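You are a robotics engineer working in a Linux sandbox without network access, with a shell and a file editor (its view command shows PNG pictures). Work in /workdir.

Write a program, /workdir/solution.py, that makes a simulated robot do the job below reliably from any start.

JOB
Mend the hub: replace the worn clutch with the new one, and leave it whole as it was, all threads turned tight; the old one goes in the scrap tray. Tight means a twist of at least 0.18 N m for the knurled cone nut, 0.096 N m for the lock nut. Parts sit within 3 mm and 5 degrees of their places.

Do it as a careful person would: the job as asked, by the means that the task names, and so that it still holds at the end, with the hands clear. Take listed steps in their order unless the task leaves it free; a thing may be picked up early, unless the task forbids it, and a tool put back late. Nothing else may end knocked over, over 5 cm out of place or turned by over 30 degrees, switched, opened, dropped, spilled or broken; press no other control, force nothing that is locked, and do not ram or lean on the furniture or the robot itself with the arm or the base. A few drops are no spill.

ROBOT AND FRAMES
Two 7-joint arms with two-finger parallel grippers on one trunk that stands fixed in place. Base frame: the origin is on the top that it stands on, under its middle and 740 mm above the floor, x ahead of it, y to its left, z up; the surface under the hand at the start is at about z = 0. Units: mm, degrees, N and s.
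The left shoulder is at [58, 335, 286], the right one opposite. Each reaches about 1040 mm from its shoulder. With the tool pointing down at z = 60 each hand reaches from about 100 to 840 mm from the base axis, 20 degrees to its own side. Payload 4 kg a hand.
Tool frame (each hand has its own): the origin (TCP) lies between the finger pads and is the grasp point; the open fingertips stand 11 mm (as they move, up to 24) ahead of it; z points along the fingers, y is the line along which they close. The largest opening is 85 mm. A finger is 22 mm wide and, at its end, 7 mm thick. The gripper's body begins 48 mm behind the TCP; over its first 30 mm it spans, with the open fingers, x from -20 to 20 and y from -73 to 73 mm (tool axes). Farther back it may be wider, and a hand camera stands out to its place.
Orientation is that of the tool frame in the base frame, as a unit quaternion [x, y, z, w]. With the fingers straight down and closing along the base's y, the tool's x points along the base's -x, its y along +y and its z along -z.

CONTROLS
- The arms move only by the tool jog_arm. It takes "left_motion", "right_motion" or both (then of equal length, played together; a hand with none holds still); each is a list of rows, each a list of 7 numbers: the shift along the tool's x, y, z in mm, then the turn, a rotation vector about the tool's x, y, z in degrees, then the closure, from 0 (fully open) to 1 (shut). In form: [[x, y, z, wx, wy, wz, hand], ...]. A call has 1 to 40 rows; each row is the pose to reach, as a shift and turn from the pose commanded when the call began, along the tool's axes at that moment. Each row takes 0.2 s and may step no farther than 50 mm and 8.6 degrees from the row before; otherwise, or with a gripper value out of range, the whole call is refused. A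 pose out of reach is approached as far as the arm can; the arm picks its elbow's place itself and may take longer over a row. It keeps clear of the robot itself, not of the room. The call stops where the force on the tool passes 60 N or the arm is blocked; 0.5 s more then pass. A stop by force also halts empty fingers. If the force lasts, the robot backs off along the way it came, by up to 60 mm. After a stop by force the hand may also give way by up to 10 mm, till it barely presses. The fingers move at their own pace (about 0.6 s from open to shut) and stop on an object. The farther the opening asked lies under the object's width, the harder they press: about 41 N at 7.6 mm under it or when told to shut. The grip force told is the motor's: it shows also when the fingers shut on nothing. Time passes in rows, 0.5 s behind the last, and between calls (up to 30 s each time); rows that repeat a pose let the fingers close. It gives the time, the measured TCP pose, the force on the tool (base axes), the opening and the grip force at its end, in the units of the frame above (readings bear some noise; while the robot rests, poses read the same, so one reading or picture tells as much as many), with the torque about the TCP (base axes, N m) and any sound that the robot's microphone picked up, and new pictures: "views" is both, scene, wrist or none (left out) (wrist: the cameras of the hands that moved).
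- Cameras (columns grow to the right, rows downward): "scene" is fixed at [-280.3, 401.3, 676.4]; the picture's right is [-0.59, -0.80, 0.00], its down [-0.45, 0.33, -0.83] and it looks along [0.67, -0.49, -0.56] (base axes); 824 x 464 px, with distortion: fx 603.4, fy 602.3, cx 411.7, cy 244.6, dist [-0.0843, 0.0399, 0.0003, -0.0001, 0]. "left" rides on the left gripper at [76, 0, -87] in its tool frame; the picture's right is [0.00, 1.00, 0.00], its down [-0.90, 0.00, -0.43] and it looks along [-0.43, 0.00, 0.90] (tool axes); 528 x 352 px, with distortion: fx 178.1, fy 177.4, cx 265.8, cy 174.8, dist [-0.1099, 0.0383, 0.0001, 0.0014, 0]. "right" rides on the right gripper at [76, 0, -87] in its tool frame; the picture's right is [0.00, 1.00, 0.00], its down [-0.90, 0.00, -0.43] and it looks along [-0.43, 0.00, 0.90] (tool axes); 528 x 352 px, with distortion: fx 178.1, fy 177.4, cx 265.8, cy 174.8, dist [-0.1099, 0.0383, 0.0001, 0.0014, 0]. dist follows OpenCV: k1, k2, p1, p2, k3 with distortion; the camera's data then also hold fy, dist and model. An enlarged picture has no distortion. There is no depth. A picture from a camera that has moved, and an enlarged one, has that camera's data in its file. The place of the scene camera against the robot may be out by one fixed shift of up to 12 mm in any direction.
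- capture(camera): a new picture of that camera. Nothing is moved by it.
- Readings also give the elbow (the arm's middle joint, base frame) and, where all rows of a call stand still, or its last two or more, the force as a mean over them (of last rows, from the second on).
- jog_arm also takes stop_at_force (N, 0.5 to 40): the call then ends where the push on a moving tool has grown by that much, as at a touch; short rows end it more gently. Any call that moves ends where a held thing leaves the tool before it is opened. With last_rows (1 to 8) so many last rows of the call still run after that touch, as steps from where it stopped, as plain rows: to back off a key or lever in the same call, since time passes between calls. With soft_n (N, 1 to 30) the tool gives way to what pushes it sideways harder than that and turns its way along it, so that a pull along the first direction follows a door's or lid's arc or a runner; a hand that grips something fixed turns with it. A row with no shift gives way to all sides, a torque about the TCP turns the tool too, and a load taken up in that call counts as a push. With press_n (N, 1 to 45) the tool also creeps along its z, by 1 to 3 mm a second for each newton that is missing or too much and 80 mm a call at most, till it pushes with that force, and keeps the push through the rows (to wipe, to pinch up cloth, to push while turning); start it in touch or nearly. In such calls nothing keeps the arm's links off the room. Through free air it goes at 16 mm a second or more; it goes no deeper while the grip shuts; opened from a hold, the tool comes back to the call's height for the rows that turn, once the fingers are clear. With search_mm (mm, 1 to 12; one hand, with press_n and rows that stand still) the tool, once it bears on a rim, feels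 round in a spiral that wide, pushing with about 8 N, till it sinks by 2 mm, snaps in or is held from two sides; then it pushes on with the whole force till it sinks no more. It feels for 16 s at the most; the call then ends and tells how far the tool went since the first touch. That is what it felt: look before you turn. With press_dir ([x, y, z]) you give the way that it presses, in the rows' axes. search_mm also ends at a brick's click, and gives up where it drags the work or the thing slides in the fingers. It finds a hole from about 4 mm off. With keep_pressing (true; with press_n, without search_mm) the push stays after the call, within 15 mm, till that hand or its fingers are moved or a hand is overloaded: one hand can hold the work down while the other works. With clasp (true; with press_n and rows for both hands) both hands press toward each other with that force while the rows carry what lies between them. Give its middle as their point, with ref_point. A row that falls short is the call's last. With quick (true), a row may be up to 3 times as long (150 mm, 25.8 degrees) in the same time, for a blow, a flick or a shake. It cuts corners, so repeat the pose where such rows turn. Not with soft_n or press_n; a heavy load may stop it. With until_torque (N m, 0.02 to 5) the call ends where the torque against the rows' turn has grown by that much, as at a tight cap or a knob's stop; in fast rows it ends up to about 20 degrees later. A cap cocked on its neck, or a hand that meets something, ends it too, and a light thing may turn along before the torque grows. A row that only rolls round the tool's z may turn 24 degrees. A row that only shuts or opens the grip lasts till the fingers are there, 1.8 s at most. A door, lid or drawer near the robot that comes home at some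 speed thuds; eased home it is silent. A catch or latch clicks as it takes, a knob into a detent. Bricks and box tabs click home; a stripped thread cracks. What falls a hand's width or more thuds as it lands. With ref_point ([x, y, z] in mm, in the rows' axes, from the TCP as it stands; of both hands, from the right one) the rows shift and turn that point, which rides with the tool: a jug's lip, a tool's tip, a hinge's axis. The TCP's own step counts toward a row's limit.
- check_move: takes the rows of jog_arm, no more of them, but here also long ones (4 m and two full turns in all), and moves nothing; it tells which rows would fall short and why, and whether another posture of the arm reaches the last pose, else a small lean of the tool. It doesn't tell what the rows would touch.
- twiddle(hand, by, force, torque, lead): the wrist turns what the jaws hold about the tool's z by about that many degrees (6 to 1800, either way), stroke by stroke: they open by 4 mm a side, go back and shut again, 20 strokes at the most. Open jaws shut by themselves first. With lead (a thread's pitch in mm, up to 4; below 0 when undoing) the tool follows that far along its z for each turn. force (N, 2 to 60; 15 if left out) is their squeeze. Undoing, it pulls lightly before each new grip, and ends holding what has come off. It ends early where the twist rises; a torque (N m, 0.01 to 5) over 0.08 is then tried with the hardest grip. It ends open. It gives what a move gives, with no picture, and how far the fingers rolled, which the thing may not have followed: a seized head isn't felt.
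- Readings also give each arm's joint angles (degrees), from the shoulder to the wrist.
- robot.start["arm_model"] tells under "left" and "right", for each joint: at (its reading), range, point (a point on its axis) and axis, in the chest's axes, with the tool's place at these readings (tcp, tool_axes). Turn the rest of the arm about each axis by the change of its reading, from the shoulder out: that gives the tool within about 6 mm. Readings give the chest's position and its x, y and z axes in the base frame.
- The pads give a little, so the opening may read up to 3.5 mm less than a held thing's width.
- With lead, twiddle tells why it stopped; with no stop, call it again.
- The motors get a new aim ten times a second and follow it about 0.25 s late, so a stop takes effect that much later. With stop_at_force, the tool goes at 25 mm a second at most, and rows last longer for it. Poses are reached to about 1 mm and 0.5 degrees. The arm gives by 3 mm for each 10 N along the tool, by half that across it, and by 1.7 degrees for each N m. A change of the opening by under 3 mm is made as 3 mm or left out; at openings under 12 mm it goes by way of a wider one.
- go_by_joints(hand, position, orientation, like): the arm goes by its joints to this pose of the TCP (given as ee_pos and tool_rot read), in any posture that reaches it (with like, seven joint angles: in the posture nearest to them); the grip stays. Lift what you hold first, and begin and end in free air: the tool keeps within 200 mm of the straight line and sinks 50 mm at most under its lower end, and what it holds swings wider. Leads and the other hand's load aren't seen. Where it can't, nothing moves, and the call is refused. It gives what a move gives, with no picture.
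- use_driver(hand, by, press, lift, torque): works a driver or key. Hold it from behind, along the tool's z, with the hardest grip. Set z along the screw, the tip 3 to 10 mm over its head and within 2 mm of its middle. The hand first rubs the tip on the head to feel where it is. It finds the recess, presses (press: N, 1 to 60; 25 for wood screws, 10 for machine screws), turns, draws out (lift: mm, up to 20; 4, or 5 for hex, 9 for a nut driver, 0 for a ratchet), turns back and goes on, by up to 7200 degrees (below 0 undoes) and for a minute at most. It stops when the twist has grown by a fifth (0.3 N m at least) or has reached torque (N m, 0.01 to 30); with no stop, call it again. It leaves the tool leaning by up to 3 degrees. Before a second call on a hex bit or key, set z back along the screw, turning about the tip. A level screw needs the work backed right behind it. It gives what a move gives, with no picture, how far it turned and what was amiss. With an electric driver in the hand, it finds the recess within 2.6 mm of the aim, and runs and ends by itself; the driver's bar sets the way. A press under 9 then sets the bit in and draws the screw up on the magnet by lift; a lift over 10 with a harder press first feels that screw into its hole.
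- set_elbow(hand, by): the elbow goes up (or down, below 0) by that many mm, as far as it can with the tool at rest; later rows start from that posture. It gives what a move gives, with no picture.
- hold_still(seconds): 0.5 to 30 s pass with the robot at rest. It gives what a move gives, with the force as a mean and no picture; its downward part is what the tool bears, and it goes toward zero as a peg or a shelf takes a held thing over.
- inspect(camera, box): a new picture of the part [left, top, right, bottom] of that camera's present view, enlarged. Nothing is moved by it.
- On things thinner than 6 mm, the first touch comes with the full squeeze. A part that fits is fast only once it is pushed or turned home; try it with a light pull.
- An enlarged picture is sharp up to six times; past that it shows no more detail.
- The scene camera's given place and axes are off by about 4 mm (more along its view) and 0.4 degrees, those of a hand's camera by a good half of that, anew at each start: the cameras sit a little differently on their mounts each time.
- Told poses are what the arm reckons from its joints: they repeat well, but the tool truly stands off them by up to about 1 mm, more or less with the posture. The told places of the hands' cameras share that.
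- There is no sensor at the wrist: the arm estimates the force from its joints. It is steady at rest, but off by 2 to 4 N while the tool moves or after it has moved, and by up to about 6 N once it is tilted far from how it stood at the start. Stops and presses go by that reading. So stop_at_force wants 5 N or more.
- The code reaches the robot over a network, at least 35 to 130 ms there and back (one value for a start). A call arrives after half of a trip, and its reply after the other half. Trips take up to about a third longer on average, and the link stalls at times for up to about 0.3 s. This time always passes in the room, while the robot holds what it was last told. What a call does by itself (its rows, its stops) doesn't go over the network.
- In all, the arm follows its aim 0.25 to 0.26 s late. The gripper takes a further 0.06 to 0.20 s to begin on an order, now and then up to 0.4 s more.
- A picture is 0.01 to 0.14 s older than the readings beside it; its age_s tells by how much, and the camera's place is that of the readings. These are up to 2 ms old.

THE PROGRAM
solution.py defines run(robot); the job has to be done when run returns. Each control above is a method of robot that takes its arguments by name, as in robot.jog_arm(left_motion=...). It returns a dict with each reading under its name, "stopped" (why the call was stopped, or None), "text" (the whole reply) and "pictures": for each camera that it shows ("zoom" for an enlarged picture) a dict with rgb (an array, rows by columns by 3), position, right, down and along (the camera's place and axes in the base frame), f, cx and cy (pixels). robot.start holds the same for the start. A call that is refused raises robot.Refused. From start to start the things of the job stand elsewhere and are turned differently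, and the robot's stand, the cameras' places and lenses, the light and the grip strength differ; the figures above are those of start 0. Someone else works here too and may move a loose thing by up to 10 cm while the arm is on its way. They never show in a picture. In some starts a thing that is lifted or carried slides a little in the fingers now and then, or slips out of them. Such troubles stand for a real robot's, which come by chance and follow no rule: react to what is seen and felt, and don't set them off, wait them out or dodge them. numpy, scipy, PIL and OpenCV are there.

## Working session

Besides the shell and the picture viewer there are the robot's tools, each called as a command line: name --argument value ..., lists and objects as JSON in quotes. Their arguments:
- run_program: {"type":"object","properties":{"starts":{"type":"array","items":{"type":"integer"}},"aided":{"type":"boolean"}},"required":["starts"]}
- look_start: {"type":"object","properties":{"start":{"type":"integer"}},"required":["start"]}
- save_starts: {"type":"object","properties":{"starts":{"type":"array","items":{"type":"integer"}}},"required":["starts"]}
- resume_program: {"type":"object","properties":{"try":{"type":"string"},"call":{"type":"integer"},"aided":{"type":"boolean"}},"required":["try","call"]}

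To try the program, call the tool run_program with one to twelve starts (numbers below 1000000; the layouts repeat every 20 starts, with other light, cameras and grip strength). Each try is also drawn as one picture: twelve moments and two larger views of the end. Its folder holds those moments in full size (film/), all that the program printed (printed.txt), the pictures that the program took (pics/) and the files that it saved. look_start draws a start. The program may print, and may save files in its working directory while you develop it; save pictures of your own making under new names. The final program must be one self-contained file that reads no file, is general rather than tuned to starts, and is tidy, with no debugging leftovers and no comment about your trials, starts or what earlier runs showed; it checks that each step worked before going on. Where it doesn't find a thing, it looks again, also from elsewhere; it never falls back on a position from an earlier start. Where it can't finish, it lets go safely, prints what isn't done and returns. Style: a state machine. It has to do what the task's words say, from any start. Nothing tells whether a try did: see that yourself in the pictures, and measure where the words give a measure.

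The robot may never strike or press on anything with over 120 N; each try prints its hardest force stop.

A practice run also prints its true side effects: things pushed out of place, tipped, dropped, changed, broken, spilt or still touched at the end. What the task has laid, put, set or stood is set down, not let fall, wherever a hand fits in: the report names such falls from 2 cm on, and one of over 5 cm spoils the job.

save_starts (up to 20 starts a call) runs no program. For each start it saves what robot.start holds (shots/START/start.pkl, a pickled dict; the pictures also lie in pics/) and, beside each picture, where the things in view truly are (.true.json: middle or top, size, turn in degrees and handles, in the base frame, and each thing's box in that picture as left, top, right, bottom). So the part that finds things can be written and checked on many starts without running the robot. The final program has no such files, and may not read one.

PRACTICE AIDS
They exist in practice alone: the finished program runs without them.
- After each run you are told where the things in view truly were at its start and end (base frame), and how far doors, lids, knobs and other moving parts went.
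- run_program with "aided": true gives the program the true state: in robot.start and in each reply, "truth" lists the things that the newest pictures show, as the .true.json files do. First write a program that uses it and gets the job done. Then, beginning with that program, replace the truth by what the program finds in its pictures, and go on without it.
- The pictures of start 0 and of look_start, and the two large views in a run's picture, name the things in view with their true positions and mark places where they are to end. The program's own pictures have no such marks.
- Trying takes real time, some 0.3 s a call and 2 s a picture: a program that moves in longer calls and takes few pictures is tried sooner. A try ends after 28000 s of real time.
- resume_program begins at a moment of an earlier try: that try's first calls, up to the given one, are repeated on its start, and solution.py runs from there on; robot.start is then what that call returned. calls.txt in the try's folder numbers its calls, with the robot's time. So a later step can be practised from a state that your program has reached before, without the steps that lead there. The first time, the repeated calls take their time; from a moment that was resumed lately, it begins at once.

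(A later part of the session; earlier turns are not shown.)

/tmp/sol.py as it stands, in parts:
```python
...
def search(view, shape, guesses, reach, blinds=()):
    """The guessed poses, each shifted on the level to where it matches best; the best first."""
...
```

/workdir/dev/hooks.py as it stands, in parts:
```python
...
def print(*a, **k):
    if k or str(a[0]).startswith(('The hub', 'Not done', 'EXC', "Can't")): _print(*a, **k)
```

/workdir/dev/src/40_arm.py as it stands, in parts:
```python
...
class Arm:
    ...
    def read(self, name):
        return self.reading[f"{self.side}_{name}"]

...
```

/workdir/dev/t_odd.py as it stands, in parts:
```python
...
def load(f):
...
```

```bash
cd /workdir && cat dev/src/50_bench.py
```

```text
# ---------------------------------------------------------------- the bench: where things are, and ways among them

HOVER = 55.0
HIGH = 320.0
ANY_YAW = np.arange(0, 360, 10.0)
SURVEY = ((250, -300), (250, -80), (250, 140), (130, 50))
OUTSKIRTS = ((60, -130), (250, -500), (430, -330), (470, -80), (430, 150), (250, 300), (40, 200))


class Bench:
    """The working arm with all that is known of the things around it.

    places: the poses of the parts that aren't held. hold: the held part's pose in the tool.
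    lookouts: the survey's poses with their pictures. goal: the pose that the hand last made for.
    shunned: poses at which the hand had trouble. misses: places where a part wasn't as it seemed.
    """

    def __init__(self, arm):
        self.arm = arm
        self.table = Table()
        self.hub = None
        self.tray = None
        self.places = {}
        self.held = None
        self.hold = None
        self.lookouts = []
        self.goal = None
        self.shunned = []
        self.misses = []

    def on_hub(self, pose):
        return self.hub is not None and distance(pose.pos, self.hub) < 6

    def in_tray(self, places):
        if self.tray is None:
            return np.zeros(np.shape(places)[:-1], bool)
        return np.all(np.abs(self.tray.inverse().place(places))[..., :2] < TRAY_SIZE / 2, axis=-1)

    # -- room

    def posts(self, without=()):
        """The known things as upright cylinders: (x, y, radius, top). Tall ones get a wider berth."""
        rims = [pose.place(points) for part, pose in self.places.items() if part not in without
                for points, _ in part.shape.rims]
        posts = [(*rim.mean(0)[:2], np.hypot(*(rim - rim.mean(0))[:, :2].T).max(), rim[:, 2].max()) for rim in rims]
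        if self.tray is not None:
            posts += [(x, y, 5, TRAY_RIM) for x, y, _ in self.tray.place(TRAY_WALL)]
        if self.hub is not None and "hub" not in without:
            posts += [(*self.hub[:2], 6, AXLE_TOP), (*self.hub[:2], 20, NEW_CLUTCH.seat)]
        return [(x, y, radius + top / 30, top) for x, y, radius, top in posts]

    def room(self, poses, width, without=(), slack=0.0):
        """For each pose of the tool, the clearance of each ball of the hand and the forearm."""
        balls = hand_balls(width)
        points = np.array([np.vstack([pose.place(balls[:, :3]), self.arm.forearm(pose)]) for pose in poses])
        return self.table.clearance(points, self.posts(without), slack) - np.append(balls[:, 3], 4 * [60])

    def is_clear(self, poses):
        """Whether the hand and its load have room at all these poses."""
        if self.held:
            load = np.array([(pose * self.hold).place(self.held.shape.corners[::7]) for pose in poses])
            if self.table.clearance(load, self.posts()).min() < 9:
                return False
        return self.room(poses, self.arm.opening).min() > 15

    def ranked(self, groups, width, without=(), least=0.0, slack=0.0):
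        """Group by group, the best of the poses that the arm reaches from above with at least that clearance."""
        arm, ranked = self.arm, []
        for poses in groups:
            costs = []
            for pose in filter(arm.reaches, poses):
                room = self.room([pose.shifted(rise * UP) for rise in (0, 40, 100)], width, without, slack)
                if room.min() >= least and not any(pose.near(other, 20, 19) for other in self.shunned):
                    strain = abs(arm.roll_of(pose) - arm.roll) / 100 + arm.strain(pose)
                    costs.append(((np.maximum(35 + slack - room, 0) ** 2).sum() / 100 + strain, pose))
            ranked += [pose for _, pose in sorted(costs, key=lambda entry: entry[0])[:24 // len(groups)]]
        return ranked

    def free_spots(self, part):
        """Bare places near the hub and in easy reach; first those with room to take the part to the hub."""
        table, ground = self.table, self.table.GROUND
        room = np.minimum(table.clearance(ground, self.posts()), table.clearance(ground + 120 * UP) - 30)
        room -= part.shape.radius
        reach = np.linalg.norm(ground[..., :2] - self.arm.shoulder[:2], axis=-1)
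        scores = np.minimum(room, 72) - 0.12 * (np.linalg.norm(ground - self.hub, axis=-1) + (reach - 450).clip(0))
        usable = (room > 15) & (reach > 300) & (reach < 600) & (ground[..., 0] > 100) & (np.abs(ground[..., 1]) < 340)
        for miss in self.misses:
            usable &= ~table.within(miss, 50)
        places = islice(table.peaks(np.where(usable & ~self.in_tray(ground), scores, -999), 50, -999), 16)
        return sorted(places, key=lambda place: not self.is_handy(part, upright(place)))[:6]

    def takings(self, part, pose, grip, yaws, least, slack=0.0, without=()):
        """The ranked poses in which the open hand can take a loose part by that grip, at a yaw from these groups."""
        tools = [[above(part.shape.floor(pose), grip.tool(pose, yaw), grip.width) for yaw in group] for group in yaws]
        return self.ranked(tools, grip.opening, [part, *without], least, slack)

    def is_handy(self, part, pose):
        """Whether there is room to spare for a grip that takes a part from this pose to the hub, or helps it up."""
        helping, _ = part.ways_to_take(pose)
        return any(self.takings(part, pose, grip, [yaws[::2]], least=6) for grip, yaws in helping)

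    def hindrances(self, part, slack):
        """The parts near a loose one, nearest first, if the hand could get at it without them."""
        pose = self.places[part]
        gaps = {other: distance(where.pos, pose.pos) - other.shape.size
                for other, where in self.places.items() if other is not part and not self.in_tray(where.pos)}
        near = sorted((other for other in gaps if gaps[other] < 90), key=gaps.get)
        ways = chain(*part.ways_to_take(pose)) if near and slack else ()
        return near * any(self.takings(part, pose, grip, [yaws], -slack / 8, slack, near) for grip, yaws in ways)

    def way_out(self, part):
        """The level direction in which a loose part has the most room to slide, and stays in easy reach."""
        ways = heading(ANY_YAW)
        paths = self.places[part].place(part.shape.middle) + ways[:, None] * np.arange(15, 91, 15)[:, None]
        room = self.table.clearance(paths, self.posts([part])).clip(max=40).mean(axis=1)
        reach = np.linalg.norm(paths[:, -1, :2] - self.arm.shoulder[:2], axis=1)
        return ways[np.argmax(room - np.abs(reach - 450) / 40)]

    # -- ways

    def route(self, goal):
        """The corners of a way up, across at the lowest level that is clear, and down."""
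        arm = self.arm
        lowest = max(arm.aim.pos[2], goal.pos[2])
        for level in np.arange(lowest, max(lowest + 1, 440), 20):
            start, end = (arm.raised(pose, level) for pose in (arm.aim, goal))
            if self.is_clear([start] + arm.way(start, end, 15)):
                break
        return [start, end, goal]

    def travel(self, goal):
        """Follow the route; go by feel on a leg that passes close by something."""
        arm = self.arm
        for corner in self.route(goal):
            if not corner.near(arm.aim, 0.2, 0.1):
                for pose in arm.way(arm.aim, corner, 600, 120):
                    if self.room(arm.way(arm.aim, pose, 15), arm.opening, slack=25).min() > 8:
                        arm.go(pose, stride=30 if self.held else 45)
                    elif not arm.feel(pose, 15):
                        raise Trouble("the hand met something on its way")
                    arm.raise_elbow()

    def straighten(self, toward):
        """Rise, and go by the joints into a posture with the elbow straight up, high over a pose."""
        arm, level = self.arm, HIGH + (60 if self.held else 0)
        if arm.aim.pos[2] < level - 15:
            arm.move(arm.raised(Pose(arm.aim.pos, pointing_down(yaw_of(arm.aim.rot))), level))
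        if arm.aim.pos[2] < level - 15:
            raise Trouble("the arm can't rise")
        reach = np.clip(distance(toward.pos, arm.shoulder), 330, 540)
        goal = arm.over(arm.shoulder + reach * heading(arm.azimuth(toward.pos)), level,
                        np.clip(arm.roll_of(toward), -125, 125))
        with suppress(arm.robot.Refused):
            arm.swing(goal, arm.joints(goal))

    def approach(self, ranked, height):
        """Go that high over the first of the ranked poses that the arm can really take, and give it."""
        if not ranked:
            return None
        for afresh in [True] if self.arm.askew and not self.held else [False, True]:
            if afresh:
                self.straighten(ranked[0])
            for pose in ranked:
                if self.arm.can_pass(self.route(pose.shifted(height * UP)) + [pose]):
                    self.goal = pose
                    self.travel(pose.shifted(height * UP))
                    return pose
        return None

    def placings(self, spot, lean):
        """The tool's poses with that lean at which the held part rests on a spot."""
        rots = [pointing_down(yaw, lean) for yaw in ANY_YAW]
        tools = [self.held.shape.resting(spot, rot @ self.hold.rot) * self.hold.inverse() for rot in rots]
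        return [above(spot[2], tool, self.arm.width) for tool in tools]

    # -- looking

    def look_from(self, place, height):
        """Put the camera over a place, with the TCP at that height or more; tells whether it got there."""
        rots = [pointing_down(yaw, 12) for yaw in ANY_YAW[::2]]
        groups = [[Pose(at(place - rot @ CAMERA, height + rise), rot) for rot in rots] for rise in (0, 50, 100, 150)]
        return self.try_for(self.ranked(groups, self.arm.opening, least=10))

    def try_for(self, ranked):
        """Go to one of these poses to look; it does no harm to fall short in free air."""
        try:
            return self.approach(ranked, 0) is not None
        except Trouble:
            if self.arm.reading["stopped"]:
                raise
            return False

    def map_here(self, before=None):
        """Add a picture to the map of the table, with the known things in it marked."""
        view = self.arm.capture()
        for part, pose in self.places.items():
            view.cover(pose.place(part.shape.middle + 1.15 * (part.shape.corners - part.shape.middle)))
        if before is not None and self.hub is not None:
            for part in (SHELL, SPROCKET, LOCK_NUT):
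                view.cover(at(self.hub, part.seat) + part.shape.corners)
        self.table.add(view, before)
        return view

    def sweeps(self, near=None):
        """Look ever more widely; after each round, give the number of its first view."""
        views = self.table.views
        if near is None:
            yield 0
        self.arm.fingers(FULL_OPENING)
        first = len(views)
        for pose, before in self.lookouts:
            if self.try_for([pose]):
                self.map_here(before)
        yield first
        around = SURVEY if near is None else [near + 110 * heading(angle) for angle in (0, 90, 180, 270)]
        for places in (around, OUTSKIRTS):
            first = len(views)
            for place in places:
                if self.look_from(at(place, 0), 300):
                    self.map_here()
            yield first

    def odd_spots(self, part, since, moved):
        """Places where the views agree on a thing of about the part's size that isn't known."""
        table, ground, shape = self.table, self.table.GROUND, part.shape
        height = min(shape.height, 45) * 0.7
        odd = table.evidence("odd", height, since)
        if moved:
            odd *= 1 - 0.65 * ndimage.maximum_filter(table.evidence("odd", height, until=2 + len(SURVEY)), 3)
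        scores = ndimage.gaussian_filter(odd, shape.radius / 22)
        ring = cv2.morphologyEx(np.pad(disc((shape.size + 14) / table.CELL), 1), cv2.MORPH_GRADIENT, disc(1))
        scores -= 0.7 * ndimage.percentile_filter(odd, 75, footprint=ring)
        known = [(x, y, radius, 60) for x, y, radius, _ in self.posts()]
        scores *= (table.clearance(ground + 55 * UP, known) > 4) & table.within(self.hub, 700)
        return list(table.peaks(scores, 45, 0.12))

    def blinds(self, part, pose):
        """What hides a part that sits on the hub."""
        if not self.on_hub(pose):
            return []
        over = [(other.shape, upright(pose.pos, other.seat, where.spin))
                for other, where in self.places.items() if self.on_hub(where) and other.seat > part.seat]
        return over + [(AXLE, upright(pose.pos))]

    def fit_part(self, view, part, guesses, reach, rise, tilt=0.01, tries=1):
        """A part's best pose within `reach` of the guesses, about `rise` of their height and `tilt` of their tilt."""
        shape, blinds = part.shape, self.blinds(part, guesses[0])
        spread = [2, 2, rise, tilt, tilt, 4 if shape.sides or not guesses[0].on_end else 0.01]
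        found = search(view, shape, guesses, reach, blinds)
        fits = [refine(view, shape, pose, spread, blinds) for pose in found[:tries]]
        return refine(view, shape, max(fits, key=BY_MATCH)[0], spread, blinds)

    def sight(self, part, guess, reach, rise=1.0):
        """Look for a part near a guessed pose; gives its pose and how well it matches."""
        view = self.arm.zoom(guess.place(part.shape.middle), part.shape.size + reach + 5)
        return self.fit_part(view, part, spins(part.shape, guess), reach, rise, 0.01 if guess.on_end else 3)

    def fits_at(self, view, part, place, fallen):
        """The best fits of a part near a place: upright or, if it may have fallen, however it can rest or lean."""
        shape = part.shape

        def fit(tilts, give):
            step = 12 if give > 1 or shape.size < 30 else 5
            rots = [turn(way * UP) @ turn([0, tilt, 0])
                    for tilt in tilts for way in ([0] if tilt % 180 == 0 else range(0, 360, step))]
            guesses = [shape.resting(place, spun.rot) for rot in rots for spun in spins(shape, Pose(place, rot))]
            return self.fit_part(view, part, guesses, shape.reach, self.unevenness(place) + give / 3, give, tries=4)

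        fits = [fit([tilt], 0.01) for tilt in (part.tilts if fallen else [0])]
        if fallen and max(match for _, match in fits) < SURE_MATCH:
            pose, match = fit([20, 40, 60, 120, 140, 160], 6)
            fits.append((pose, match - 0.06))
        return fits

    def belief(self, view, part, pose):
        """How much a fit counts: less if it is partly out of view, on paint or lopsided; nothing on another part."""
        colours, corners, middle = Colours(view), pose.place(part.shape.corners), pose.place(part.shape.middle)
        others = [where.place(other.shape.middle) for other, where in self.places.items() if other is not part]
        painted = view.read(colours.red | colours.blue, 0.75 * corners + 0.25 * middle).mean()
        alone = all(np.linalg.norm(middle - other) > 15 for other in others)
        even = np.clip(1.3 - 2 * Sighting(view, part.shape, pose).lopsidedness(pose), 0, 1)
        return view.shows(corners).mean() * (1 - painted / 2) * even * alone

    def identify(self, part, place, fallen):
        """Look for a part near a place; gives its pose and how well it matches."""
        view = self.arm.zoom(place + part.shape.middle, part.shape.size + part.shape.reach + 3)
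        fits = self.fits_at(view, part, place, fallen)
        if fallen and place[2] == 0 and distance(place, self.hub) < 100:
            fits += self.fits_at(view, part, at(place, BRAKE_ARM_TOP), fallen)
        return max(((pose, match * self.belief(view, part, pose)) for pose, match in fits), key=BY_MATCH)

    def examine(self, part, place, fallen):
        """Identify a part from right above a place. A doubtful match has to come up anew from a second side."""
        height, middle = place[2] + part.shape.height + 130, part.shape.middle
        if not self.look_from(place, height):
            return None, 0.0
        pose, match = self.identify(part, place, fallen)
        place = at(pose.place(middle), place[2])
        sides = (place + 70 * heading(self.arm.azimuth(place) + way) for way in (180, 90, 270, 0))
        if 0.8 * FAIR_MATCH < match < SURE_MATCH and any(self.look_from(side, height) for side in sides):
            other, again = self.identify(part, place, fallen)
            agreed = np.linalg.norm(other.place(middle) - pose.place(middle)) < 12
            pose = pose if agreed and match > again else other
            match = (match + again) / 2 if agreed else again - 0.1
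        return pose, match - 0.1 * sum(distance(pose.pos, miss) < 15 for miss in self.misses)

    def hunches(self, part, near):
        """Round by round, the places where a part may be. One that fell over the axle may hang on its tip."""
        if near is not None:
            yield [self.ground(near) if distance(near, self.hub) > 40 else at(self.hub, AXLE_TOP - 8)]
        for count, since in enumerate(self.sweeps(near)):
            places = [self.ground(spot) for spot in self.odd_spots(part, since, moved=near is not None)[:6]]
            if count == 0 and part in NUTS and SPROCKET in self.places:
                ledge = self.places[SPROCKET].place(SPROCKET_LEDGE * UP)
                places += [ledge + 22 * heading(way) for way in (0, 120, 240)]
            yield places

    def find(self, part, near):
        """A part's pose, or None. The longer the search has gone on, the poorer a match will do."""
        best, enough = (None, 0.0), 0.38
        for count, places in enumerate(self.hunches(part, near), 1):
            for place in places:
                best = max(best, self.examine(part, place, fallen=near is not None), key=BY_MATCH)
                if best[1] > enough:
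                    break
            if best[1] > enough - 0.04 * count:
                break
        return best[0] if best[1] > FAIR_MATCH else None

    def ground(self, place):
        """The point of the table, or of the tray's floor, under a place."""
        return at(place, TRAY_FLOOR if self.in_tray(place) else 0)

    def unevenness(self, place):
        """How unsure the height of the ground is: near the hub a part may lie on its plate."""
        return 3.0 if distance(place, self.hub) < 80 else 0.3

    def sight_held(self):
        """Look how the held part sits in the fingers; if it has slid, note that and tell by how far."""
        arm, shape = self.arm, self.held.shape
        view = arm.zoom((arm.aim * self.hold).place(shape.middle), 1.3 * shape.size + 9)
        tool, grasp = arm.pose, Pose(np.array([0, 0, fingertip(arm.width) - 8]), np.eye(3))

        def best_of(pitches, drops, reach):
            slides = [tool * grasp.varied([0, 0, 0, 0, pitch, 0]) * grasp.inverse() for pitch in pitches]
            guesses = [(slide * self.hold).shifted(-drop * UP) for slide in slides for drop in drops]
            spread = [2, 0.5, 2, 0.5, 3, 3 if shape.sides else 0.01]
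            return refine(view, shape, search(view, shape, guesses, reach)[0], spread, axes=tool.rot)

        pose, match = best_of([0], [0], 7)
        if match < SURE_MATCH:
            slid = best_of(np.arange(-24, 25, 8), np.arange(-4, 0.2 * shape.height + 7, 4), 12)
            pose, match = slid if slid[1] > match + 0.03 else (pose, match)
        hold, ends = tool.inverse() * pose, [0 * UP, shape.height * UP]
        slide = np.linalg.norm(hold.place(ends) - self.hold.place(ends), axis=1).max()
        if match < FAIR_MATCH or slide < 2:
            return 0.0
        self.hold = hold
        return slide

    def height_on_axle(self, part, spin, heights):
        """How high a part on the axle stands, near one of these heights; the camera sees it from aside."""
        view, axle = self.arm.zoom(at(self.hub, max(heights)), 40), [(AXLE, upright(self.hub))]
        guesses = [upright(self.hub, height, spin) for height in heights]
        fits = [refine(view, part.shape, guess, [0.3, 0.3, 1.5, 0.01, 0.01, 4], axle) for guess in guesses]
        return max(fits, key=BY_MATCH)[0].pos[2]

    def sight_tray(self, near):
        """Lay the tray's outline over the red near a place, and note its pose; tells whether it is there."""
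        view, line = self.arm.capture(), np.arange(-220, 221, 2.5)
        if self.held:
            view.cover((self.arm.pose * self.hold).place(self.held.shape.corners))
        plane = at(near, TRAY_RIM) + np.stack(np.meshgrid(line, line, [0.0], indexing="ij"), -1)[:, :, 0]
        red = view.read((2.0 * Colours(view).red - 1) * (view.covered == 0), plane)
        patch = plane[52:-52, 52:-52] - at(near, TRAY_RIM)
        best = least = 0.25
        for spin in range(0, 180, 5):
            outline = np.all(np.abs(patch @ turn(spin * UP))[..., :2] <= TRAY_SIZE / 2, axis=-1)
            share = cv2.filter2D(red, -1, outline.astype(np.float32), borderType=cv2.BORDER_CONSTANT) / outline.sum()
            if share.max() > best:
                best, self.tray = share.max(), upright(plane[np.unravel_index(share.argmax(), share.shape)], 0, spin)
        return best > least

    def note_hub(self, place, plate):
        """Put the hub in the map. Its brake arm shines like the wood, but lies nearly along the plate."""
        table, self.hub = self.table, at(place, 0)
        way = min(range(0, 180, 2), key=lambda way: np.percentile(np.abs((plate - self.hub) @ heading(way + 90)), 90))
        along = heading(way + BRAKE_ARM_SKEW)
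        brake_arm = [table.within(self.hub + out * along, 18 + abs(out) / 9) for out in range(-90, 91, 15)]
        table.bound(table.within(self.hub, 85), highest=20)
        table.bound(np.any(brake_arm, axis=0), lowest=BRAKE_ARM_TOP + 5)

    def calibrate(self, sights):
        """From the same parts seen at several turns of the wrist: the hub's axis and the camera's true seat."""
        def misses(numbers):
            mount = upright((0, 0)).varied(numbers[:6])
            rows = [numbers[:6] / [2, 2, 3, 0.25, 0.25, 0.25]]
            for view, part, pose in sights:
                mark = 0.7 * part.shape.height
                seen = view.pose.inverse().place(pose.place(mark * UP))
                miss = (view.told * mount).inverse().place(at(numbers[6:], part.seat + mark)) - seen
                depth = miss @ unit(seen)
                rows += [(miss - depth * unit(seen)) / 0.3, [depth * part.shape.radius / 25]]
            return np.concatenate(rows)

        result = least_squares(misses, [0] * 6 + list(sights[-1][2].pos[:2]), loss="soft_l1")
        agreed = np.sqrt(np.mean(result.fun ** 2)) < 2
        if agreed:
            self.arm.mount, self.hub = upright((0, 0)).varied(result.x[:6]), at(result.x[6:], 0)
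        return agreed
```

```bash
cd /workdir && ls runs | tail -30; ls runs/043_start211/film
```

```text
037_start184
037_start189
038_start162
039_start11
039_start2
039_start3
039_start7
040_start7
041_start14
041_start9
042_start200
042_start201
042_start202
042_start203
042_start204
042_start205
042_start206
042_start207
042_start208
042_start209
043_start210
043_start211
043_start212
043_start213
043_start214
043_start215
043_start216
043_start217
043_start218
043_start219
00_0s.png
01_30s.png
02_57s.png
03_85s.png
04_116s.png
05_147s.png
06_180s.png
07_233s.png
08_295s.png
09_366s.png
10_462s.png
11_548s.png
```

```bash
cd /workdir && cp -r dev/src dev/src_v9 && cat dev/src/*.py > solution.py && cat >> solution.py <<'P'


def run(robot):
    r = robot.hold_still(seconds=0.5)
    print(robot.start["text"][:900])
    print({k: v for k, v in robot.start.get("arm_model", {}).get("right", {}).items() if k in ("range", "at")})
    for name, row in (("up", [0, 0, -40, 0, 0, 0]), ("down", [0, 0, 40, 0, 0, 0]), ("x+", [40, 0, 0, 0, 0, 0]), ("x-", [-40, 0, 0, 0, 0, 0]), ("y+", [0, 40, 0, 0, 0, 0]), ("y-", [0, -40, 0, 0, 0, 0]), ("ry+", [0, 0, 0, 0, 8, 0]), ("ry-", [0, 0, 0, 0, -8, 0]), ("rz+", [0, 0, 0, 0, 0, 8]), ("rz-", [0, 0, 0, 0, 0, -8])):
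        print(name, robot.check_move(right_motion=[row + [0.75]])["text"][:260])
P
python3 - <<'P'
import pickle
s=pickle.load(open('/workdir/shots/11/start.pkl','rb'))
print(s['arm_model']['right']['range'], s['arm_model']['right']['point'])
P
```

```text
[[-175.0, 175.0], [-126.0, 126.0], [-175.0, 175.0], [2.0, 145.0], [-175.0, 175.0], [-117.0, 117.0], [-175.0, 175.0]] [[60.0, -330.0, -128.3], [62.2, -334.9, 0.0], [102.0, -324.1, 206.4], [134.9, -302.6, 413.2], [286.5, -160.0, 401.0], [365.5, -89.7, 394.6], [365.4, -89.4, 227.1]]
```

resume_program --try "043_start211" --call 229

```text
start 211: the program ran to its end; ended at 468 s after 11 calls; force stops 0; side effects: hub clutch is still touched; picture: runs/044_start211/film.png
truly, at the start (base frame, mm): clutch middle [166.0, -62.0, 12.0], turned -140.0 degrees; hub shell middle [160.0, 100.0, 74.0], turned -90.0 degrees; sprocket driver middle [160.0, 100.0, 112.0], turned -90.0 degrees; knurled cone nut middle [160.0, 100.0, 134.0], turned -90.0 degrees; lock nut middle [160.0, 100.0, 145.0], turned -90.0 degrees; scrap tray top [201.0, -252.0, 4.0], turned -81.0 degrees; hub leaflet middle [438.0, 129.0, 133.0], turned -99.0 degrees; scrap tray middle [201.0, -252.0, 14.0], turned -81.0 degrees
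truly, at the end (base frame, mm): brake sleeve middle [160.0, 100.0, 56.0], turned -90.0 degrees; clutch middle [161.0, 101.0, 257.0], turned 69.0 degrees; hub shell middle [241.0, -79.0, 37.0], turned -119.0 degrees; sprocket driver middle [380.0, -290.0, 16.0], turned -150.0 degrees; knurled cone nut middle [450.0, -210.0, 6.0], turned 59.0 degrees; lock nut middle [351.0, -190.0, 5.0], turned 100.0 degrees; worn clutch middle [200.0, -248.0, 16.0], turned 37.0 degrees; scrap tray top [201.0, -252.0, 4.0], turned -81.0 degrees; hub leaflet middle [438.0, 129.0, 133.0], turned -99.0 degrees; scrap tray middle [201.0, -252.0, 14.0], turned -81.0 degrees
t: 465.6
left_ee_pos: [259.9, 676.5, 460.2]
left_tool_rot: [0.765, -0.644, 0.0, 0.0]
left_force: [1.1, -1.0, 0.8]
left_torque: [0.1, 0.15, 0.04]
left_width: 85.1
left_grip_force: 0.0
left_joint angles: [-59.6, 13.0, 0.9, 63.4, -0.2, 103.6, 140.6]
left_elbow: [103.2, 413.9, 696.0]
right_ee_pos: [165.1, 95.2, 272.6]
right_tool_rot: [0.401, 0.866, 0.129, -0.271]
right_force: [2.5, -2.7, -0.8]
right_torque: [0.31, 0.26, -0.1]
right_width: 32.9
right_grip_force: 42.1
right_joint angles: [175.4, -40.6, 90.8, 110.8, 18.2, 45.6, 44.5]
right_elbow: [329.1, -340.1, 610.0]
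right hand out of reach, approached as far as the arm can: row 5 (row 5: joint 1 at its end (1 is at the shoulder); short by 20.0 mm and 0.0 degrees)
right joints allow a turn about the tool's z of: [230.0, -130.0]
chest position: [0.0, 0.1, 285.8]
chest axes: [[1.0, 0.0, 0.0], [0.0, 1.0, 0.0], [0.0, 0.0, 1.0]]
{'at': [17.5, 9.64, -23.33, 82.4, 3.77, 88.72, 139.37], 'range': [[-175.0, 175.0], [-126.0, 126.0], [-175.0, 175.0], [2.0, 145.0], [-175.0, 175.0], [-117.0, 117.0], [-175.0, 175.0]]}
up every row is in reach
down right hand would fall short: row 1 (row 1: joint 1 at its end (1 is at the shoulder); short by 39.0 mm and 0.0 degrees; another posture of the arm reaches the last pose)
x+ right hand would fall short: row 1 (row 1: joint 1 at its end (1 is at the shoulder); short by 37.0 mm and 0.0 degrees; another posture of the arm reaches the last pose)
x- every row is in reach
y+ right hand would fall short: row 1 (row 1: joint 1 at its end (1 is at the shoulder); short by 37.0 mm and 0.0 degrees; another posture of the arm reaches the last pose)
y- every row is in reach
ry+ every row is in reach
ry- right hand would fall short: row 1 (row 1: joint 1 at its end (1 is at the shoulder); short by 0.0 mm and 8.0 degrees; another posture of the arm reaches the last pose)
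rz+ every row is in reach
rz- every row is in reach
```

```bash
cd /workdir && cp dev/solution_v9.py solution.py && ls runs | tail -3 && ls runs/044_start211 && head -12 runs/043_start211/calls.txt && python3 - <<'P'
import json,glob
import numpy as np
for f in sorted(glob.glob('/workdir/runs/043_start211/pics/*.json'))[-5:]:
    d=json.load(open(f)); print(f[-14:], {k:(np.round(v,2).tolist() if k in('position','right','down','along') else None) for k,v in d.items() if k in('position','right','along')})
P
grep -h "q3567" runs/03[67]_start*/log.txt | wc -l; cat dev/src/25_parts.py
```

```text
043_start218
043_start219
044_start211
calls.txt
film
film.png
printed.txt
solution.py
1 1.2 s jog_arm
2 6.4 s go_by_joints
3 7.4 s jog_arm
4 9.3 s jog_arm
5 10.4 s hold_still
6 10.5 s capture
7 13.3 s jog_arm
8 14.4 s hold_still
9 14.5 s capture
10 16.5 s jog_arm
11 17.6 s hold_still
12 17.7 s capture
/222_zoom.json {'position': [156.3, 103.9, 317.0], 'right': [0.77, 0.64, 0.0], 'along': [-0.11, 0.13, -0.99]}
231_right.json {'position': [199.9, -250.0, 331.0], 'right': [0.98, 0.18, -0.0], 'along': [0.04, -0.23, -0.97]}
/241_zoom.json {'position': [190.3, -276.5, 191.7], 'right': [-0.94, 0.34, 0.0], 'along': [0.0, 0.01, -1.0]}
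/246_zoom.json {'position': [190.7, -276.6, 201.2], 'right': [-0.94, 0.34, 0.0], 'along': [0.0, 0.01, -1.0]}
/254_zoom.json {'position': [165.3, -66.2, 198.1], 'right': [-0.98, -0.18, -0.0], 'along': [0.03, -0.16, -0.99]}
6524
# ---------------------------------------------------------------- the hand and the hub's parts

FULL_OPENING = 85.0
CAMERA = np.array([76.0, 0.0, -87.0])
LEAN_BACK, LEAN_ON, LEAN_FAR = -32.0, 45.0, 72.0
LEANS = (LEAN_BACK, LEAN_ON, 0.0, LEAN_BACK / 2, LEAN_ON / 2)


def fingertip(width):
    """How far the fingertips stand ahead of the TCP; the fingers swing on 57 mm links."""
    return np.sqrt(57.15 ** 2 - (width / 2 - 5.5) ** 2) - 33.15


def hand_balls(width):
    """Balls (x, y, z, radius) in the tool frame that fill the hand and the wrist."""
    half = width / 2
    fingers = [(x, side * y, z, radius) for side in (-1, 1) for x, y, z, radius in (
        (-6, half + 4, fingertip(width) - 6, 6), (6, half + 4, fingertip(width) - 6, 6),
        (0, half + 6, -5, 13), (0, half + 12, -25, 18), (0, 0.5 * half + 28, -60, 26))]
    wrist = [(0, 0, z, 46) for z in range(-100, -330, -45)]
    return np.array(fingers + wrist + [(*CAMERA, 28), (45, 0, -120, 35), (45, 0, -175, 35)], float)


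def above(floor, tool, width):
    """The tool's pose, raised as far as it takes to keep the fingertips off that level."""
    lowest = tool.place([(x, 0, fingertip(width)) for x in (-11, 11)])[:, 2].min()
    return tool.shifted(max(floor + 1.5 - lowest, 0) * UP)


@dataclass(frozen=True)
class Grip:
    """A way to hold a part: `point` of the tool lies on its axis, `height` from its foot."""
    width: float
    height: float
    lean: float = 0.0
    point: tuple = (0.0, 0.0, 0.0)
    play: float = 18.0

    @property
    def opening(self):
        return min(self.width + self.play, FULL_OPENING)

    def tool(self, pose, yaw):
        rot = pointing_down(yaw, self.lean)
        return Pose(pose.place(self.height * UP) - rot @ self.point, rot)

    def matches(self, hold):
        """Whether a part that has this pose in the tool is held this way."""
        return (np.linalg.norm(hold.place(self.height * UP) - self.point) < 7
                and angle_between(hold.axis, pointing_down(0, self.lean)[2]) < 10)


def pinch(width, height, lean):
    """A grip with the fingertips, for a part that is only to be put down again."""
    return Grip(width, height, lean, (0, 0, fingertip(width) - 8))


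@dataclass(frozen=True, eq=False)
class Part:
    """A loose part of the hub.

    seat: the height of its foot in the hub. grip: how it is held to go on or come off.
    waists: the width and height at which it can be pinched when upright, on its side, and upside down.
    tilts: those at which it may come to rest on a table, as far as they look different.
    low_grip: for a part that would swing round in the fingers if it were pinched upside down.
    """
    name: str
    shape: Shape
    seat: float
    grip: Grip
    waists: tuple
    tilts: tuple
    low_grip: Grip = None

    @property
    def opening(self):
        return min(2 * self.shape.radius + 17, FULL_OPENING)

    def ways_to_take(self, pose):
        """Grips with their yaws: those that help it up or to the hub, and those that only move it."""
        waist, length = self.waists[round(pose.tilt / 90)], self.shape.height
        if pose.on_end:
            yaws = pose.spin + 90 + np.arange(0, 360, 360 / (self.shape.sides or 36))
            ways = [(pinch(*waist, lean), yaws) for lean in LEANS]
            if pose.tilt < 90:
                return [(self.grip, yaws)], ways
            return [(self.low_grip, yaws)] if self.low_grip else ways[:2], ways[2:]
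        ahead, back = bearing(pose.axis), bearing(-pose.axis)
        ways = [(pinch(*waist, LEAN_BACK), [ahead]), (pinch(*waist, LEAN_ON), [back])]
        ways += [(pinch(*waist, lean), [ahead, back]) for lean in sorted(LEANS, key=abs)]
        if pose.tilt < 60:
            return [(replace(self.grip, lean=pose.tilt), [back]), (replace(self.grip, lean=LEAN_BACK), [ahead])], ways
        endwise = [(pinch(length, length / 2, lean), [ahead + 90, back + 90]) for lean in sorted(LEANS, key=abs)]
        return ways[:2], ways[2:] + endwise

    def leans_to_rest(self, hold):
        """The hand's leans at which it may be let go from this hold, the most upright first.

        It rights itself from a small tilt. A disc can't lie on its side, so it is stood on its rim to topple.
        """
        if abs(hold.axis[1]) > 0.7:
            return [0.0]
        standing, leans = np.degrees(np.arctan2(hold.axis[0], -hold.axis[2])), []
        for tilt, most in ((0, LEAN_ON), (90, LEAN_ON) if 90 in self.tilts else (60, LEAN_FAR), (180, LEAN_ON)):
            leans += [np.clip(lean, LEAN_BACK, most) for lean in (wrap(standing - tilt), wrap(standing + tilt))
                      if LEAN_BACK - 22 < lean < most + 22]
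        return list(dict.fromkeys(np.round(leans, 3))) or [0.0]


AXLE_TOP = 154.0
AXLE = Shape([Section(0, AXLE_TOP - 1.5, 4.5), Section(AXLE_TOP - 1.5, AXLE_TOP, 4.5, taper=-1)])
PITCH = 1.0
THREAD = 6 * 360.0

LOCK_NUT = Part(
    "lock nut", Shape([Section(0, 10, 9.5, sides=6)], [Section(0, 10, 5.0)]),
    seat=140, grip=Grip(18.9, 25.8), waists=((18.9, 5), (20.5, 5), (18.9, 5)), tilts=(0, 90))
CONE_NUT = Part(
    "cone nut", Shape([Section(0, 1.5, 9.25), Section(1.5, 12, 12.5)], [Section(0, 12, 5.0)]),
    seat=128, grip=Grip(24.8, 25.8), waists=3 * ((24.8, 6),), tilts=(0, 90))
SPROCKET = Part(
    "sprocket", Shape([Section(0, 15, 12.75), Section(15, 18.5, 21), Section(18.5, 21.5, 38.6, sides=18),
                       Section(21.5, 31.6, 17.5)], [Section(0, 31.6, 5.5)]),
    seat=96, grip=Grip(34.9, 46.5), waists=3 * ((75.5, 20),), tilts=(0, 36, 180))
SHELL = Part(
    "shell", Shape([Section(0, 6, 22.5), Section(6, 9, 30.5), Section(9, 61, 21.5), Section(61, 64, 30.5),
                    Section(64, 73.6, 22.5)],
                   [Section(0, 58, 18.5), Section(58, 72.5, 13.5), Section(72.5, 73.6, 13.5, taper=1)]),
    seat=37, grip=Grip(44.9, 87.5), waists=((60.5, 62.5), (43.2, 31), (60.5, 7.5)), tilts=(0, 90, 180),
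    low_grip=replace(pinch(43.2, 42.6, lean=55), play=38))
# The axle is too long for the hand to reach a clutch from straight above, so the hand leans.
NEW_CLUTCH, WORN_CLUTCH = (Part(
    name, Shape([Section(0, 1.1, 15.3, taper=1), Section(1.1, 14, 16.4), Section(14, 24, 16.4, taper, ribbed=ribbed)],
                [Section(0, 1.4, 6.8, taper=-1), Section(1.4, 24, 5.4)]),
    seat=67, grip=Grip(31.6, 10, lean=35, point=(-4.5, 0, 19)), waists=3 * ((31.6, 7),), tilts=(0, 90, 106, 180))
    for name, taper, ribbed in (("new clutch", -0.32, True), ("worn clutch", -0.44, False)))
SPROCKET_LEDGE = 21.5
BRAKE_ARM_TOP, BRAKE_ARM_SKEW = 31.0, 11.0
NUTS = (CONE_NUT, LOCK_NUT)
MENDED = (NEW_CLUTCH, SHELL, SPROCKET, CONE_NUT, LOCK_NUT)

TRAY_SIZE, TRAY_RIM, TRAY_FLOOR = np.array([110, 130]), 28.0, 4.0
TRAY_WALL = [at(TRAY_SIZE / 2 * (x, y), 0) for x, y in product(np.linspace(-1, 1, 9), repeat=2)
             if 1 in (abs(x), abs(y))]
```

```bash
cd /workdir && python3 - <<'P'
import re,glob
import numpy as np
n=0
rows=[]
for f in sorted(glob.glob('runs/0[23][0-9]_start*/log.txt')):
    if not re.search(r'runs/(026|028|031|036|037)',f): continue
    L=open(f).read().split('\n'); prev=None; state=None; mx=0
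    for l in L:
        if l.startswith('STATE'): state=l.split()[1]+' '+l.split('held=')[1]
        m=re.search(r'#(\d+) (\w+) t=(\d+) p=\[(.*?)\] yaw=(\S+) ln=(\S+) .*q3567=\[(.*?)\] ez=(\d+)',l)
        if not m: continue
        q=[int(v) for v in m[7].split(',')]
        cur=(m[2],m[4],m[5],m[6],q,int(m[8]))
        if m[2].startswith('set'): rows.append((f[5:18],m[1],state,prev,cur))
        prev=cur
print(len(rows))
import collections
print(collections.Counter(r[2] for r in rows))
for r in rows[:400:6]:
    print(r[0],r[1],r[2],r[3][1],'yaw',r[3][2],'ln',r[3][3],r[3][4],r[3][5],'->',r[4][4],r[4][5])
P
```

```text
104
Counter({'scrap worn clutch': 33, 'pick_up None': 21, 'put_on new clutch': 15, 'take_off None': 12, 'search_for None': 9, 'screw_on None': 8, 'unscrew None': 3, 'set_down new clutch': 2, 'set_down cone nut': 1})
026_start101/ 176 take_off None 215.2  45.3 202.9 yaw 140 ln 35.1 [-69, 7, 47, 77] 599 -> [-36, -25, 51, 108] 660
026_start115/ 196 scrap worn clutch  391.1 -242.3  230.  yaw 160 ln 12.1 [90, 35, 83, 105] 581 -> [126, 12, 71, 135] 673
026_start118/ 355 screw_on None 209.6 100.3 204.8 yaw 191 ln -0.0 [-68, 41, 74, 84] 598 -> [-35, 19, 64, 103] 653
028_start104/ 83 search_for None  28.2 169.3 153.3 yaw 240 ln 12.0 [-52, 30, 78, 125] 550 -> [-23, 9, 73, 141] 593
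028_start105/ 248 pick_up None 293.7  -2.4  82.7 yaw 20 ln 35.1 [58, 41, -12, -96] 587 -> [33, -48, -14, -6] 632
028_start110/ 192 take_off None 216.7  -4.6 202.2 yaw 140 ln 35.2 [-71, 3, 47, 84] 612 -> [-41, -24, 52, 112] 667
028_start128/ 232 pick_up None 257.3 -10.   93.6 yaw 100 ln 34.7 [-53, -26, -2, 91] 603 -> [-33, 83, -14, -18] 638
031_start124/ 236 scrap worn clutch  242.5 -248.   229.8 yaw 230 ln 12.1 [-74, -21, 75, -115] 641 -> [-88, -5, 68, -143] 697
031_start127/ 218 pick_up None 430.  207.4  82.6 yaw 150 ln 35.1 [-64, 27, 84, 94] 370 -> [-26, -9, 82, 107] 424
031_start133/ 200 pick_up None 166.7  32.5  90.1 yaw 150 ln 35.2 [-79, 49, 44, 50] 438 -> [-27, -31, 36, 128] 613
031_start149/ 281 put_on new clutch 212.6  93.7 317.5 yaw 110 ln 35.0 [85, 16, 44, 30] 645 -> [101, -12, 44, 57] 688
036_start151/ 206 pick_up None  180.8 -125.9  320.1 yaw 60 ln 23.2 [-147, 43, 81, -65] 593 -> [-154, 26, 62, -31] 645
036_start154/ 219 take_off None 214.2  44.  202.9 yaw 120 ln 35.3 [-72, 6, 30, 60] 629 -> [-45, -31, 35, 96] 676
036_start158/ 202 pick_up None 121.8  84.  292.4 yaw -20 ln -16.0 [-88, -53, 101, -46] 596 -> [-129, -32, 80, -66] 676
036_start164/ 224 scrap worn clutch  243.1 -246.9  229.6 yaw 230 ln 11.8 [-73, -22, 76, -113] 634 -> [-86, -7, 68, -140] 694
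037_start165/ 256 put_on new clutch 215.4  45.  195.9 yaw 140 ln 35.3 [-103, 52, 66, 33] 409 -> [-39, -23, 49, 107] 655
037_start178/ 216 pick_up None 117.9  85.1 289.3 yaw 60 ln -0.1 [-89, -42, 92, 22] 595 -> [-133, -16, 76, -3] 676
037_start189/ 211 scrap worn clutch  243.8 -307.2  229.7 yaw -40 ln 12.1 [-43, -23, 61, -9] 625 -> [-34, -5, 54, -41] 673
```

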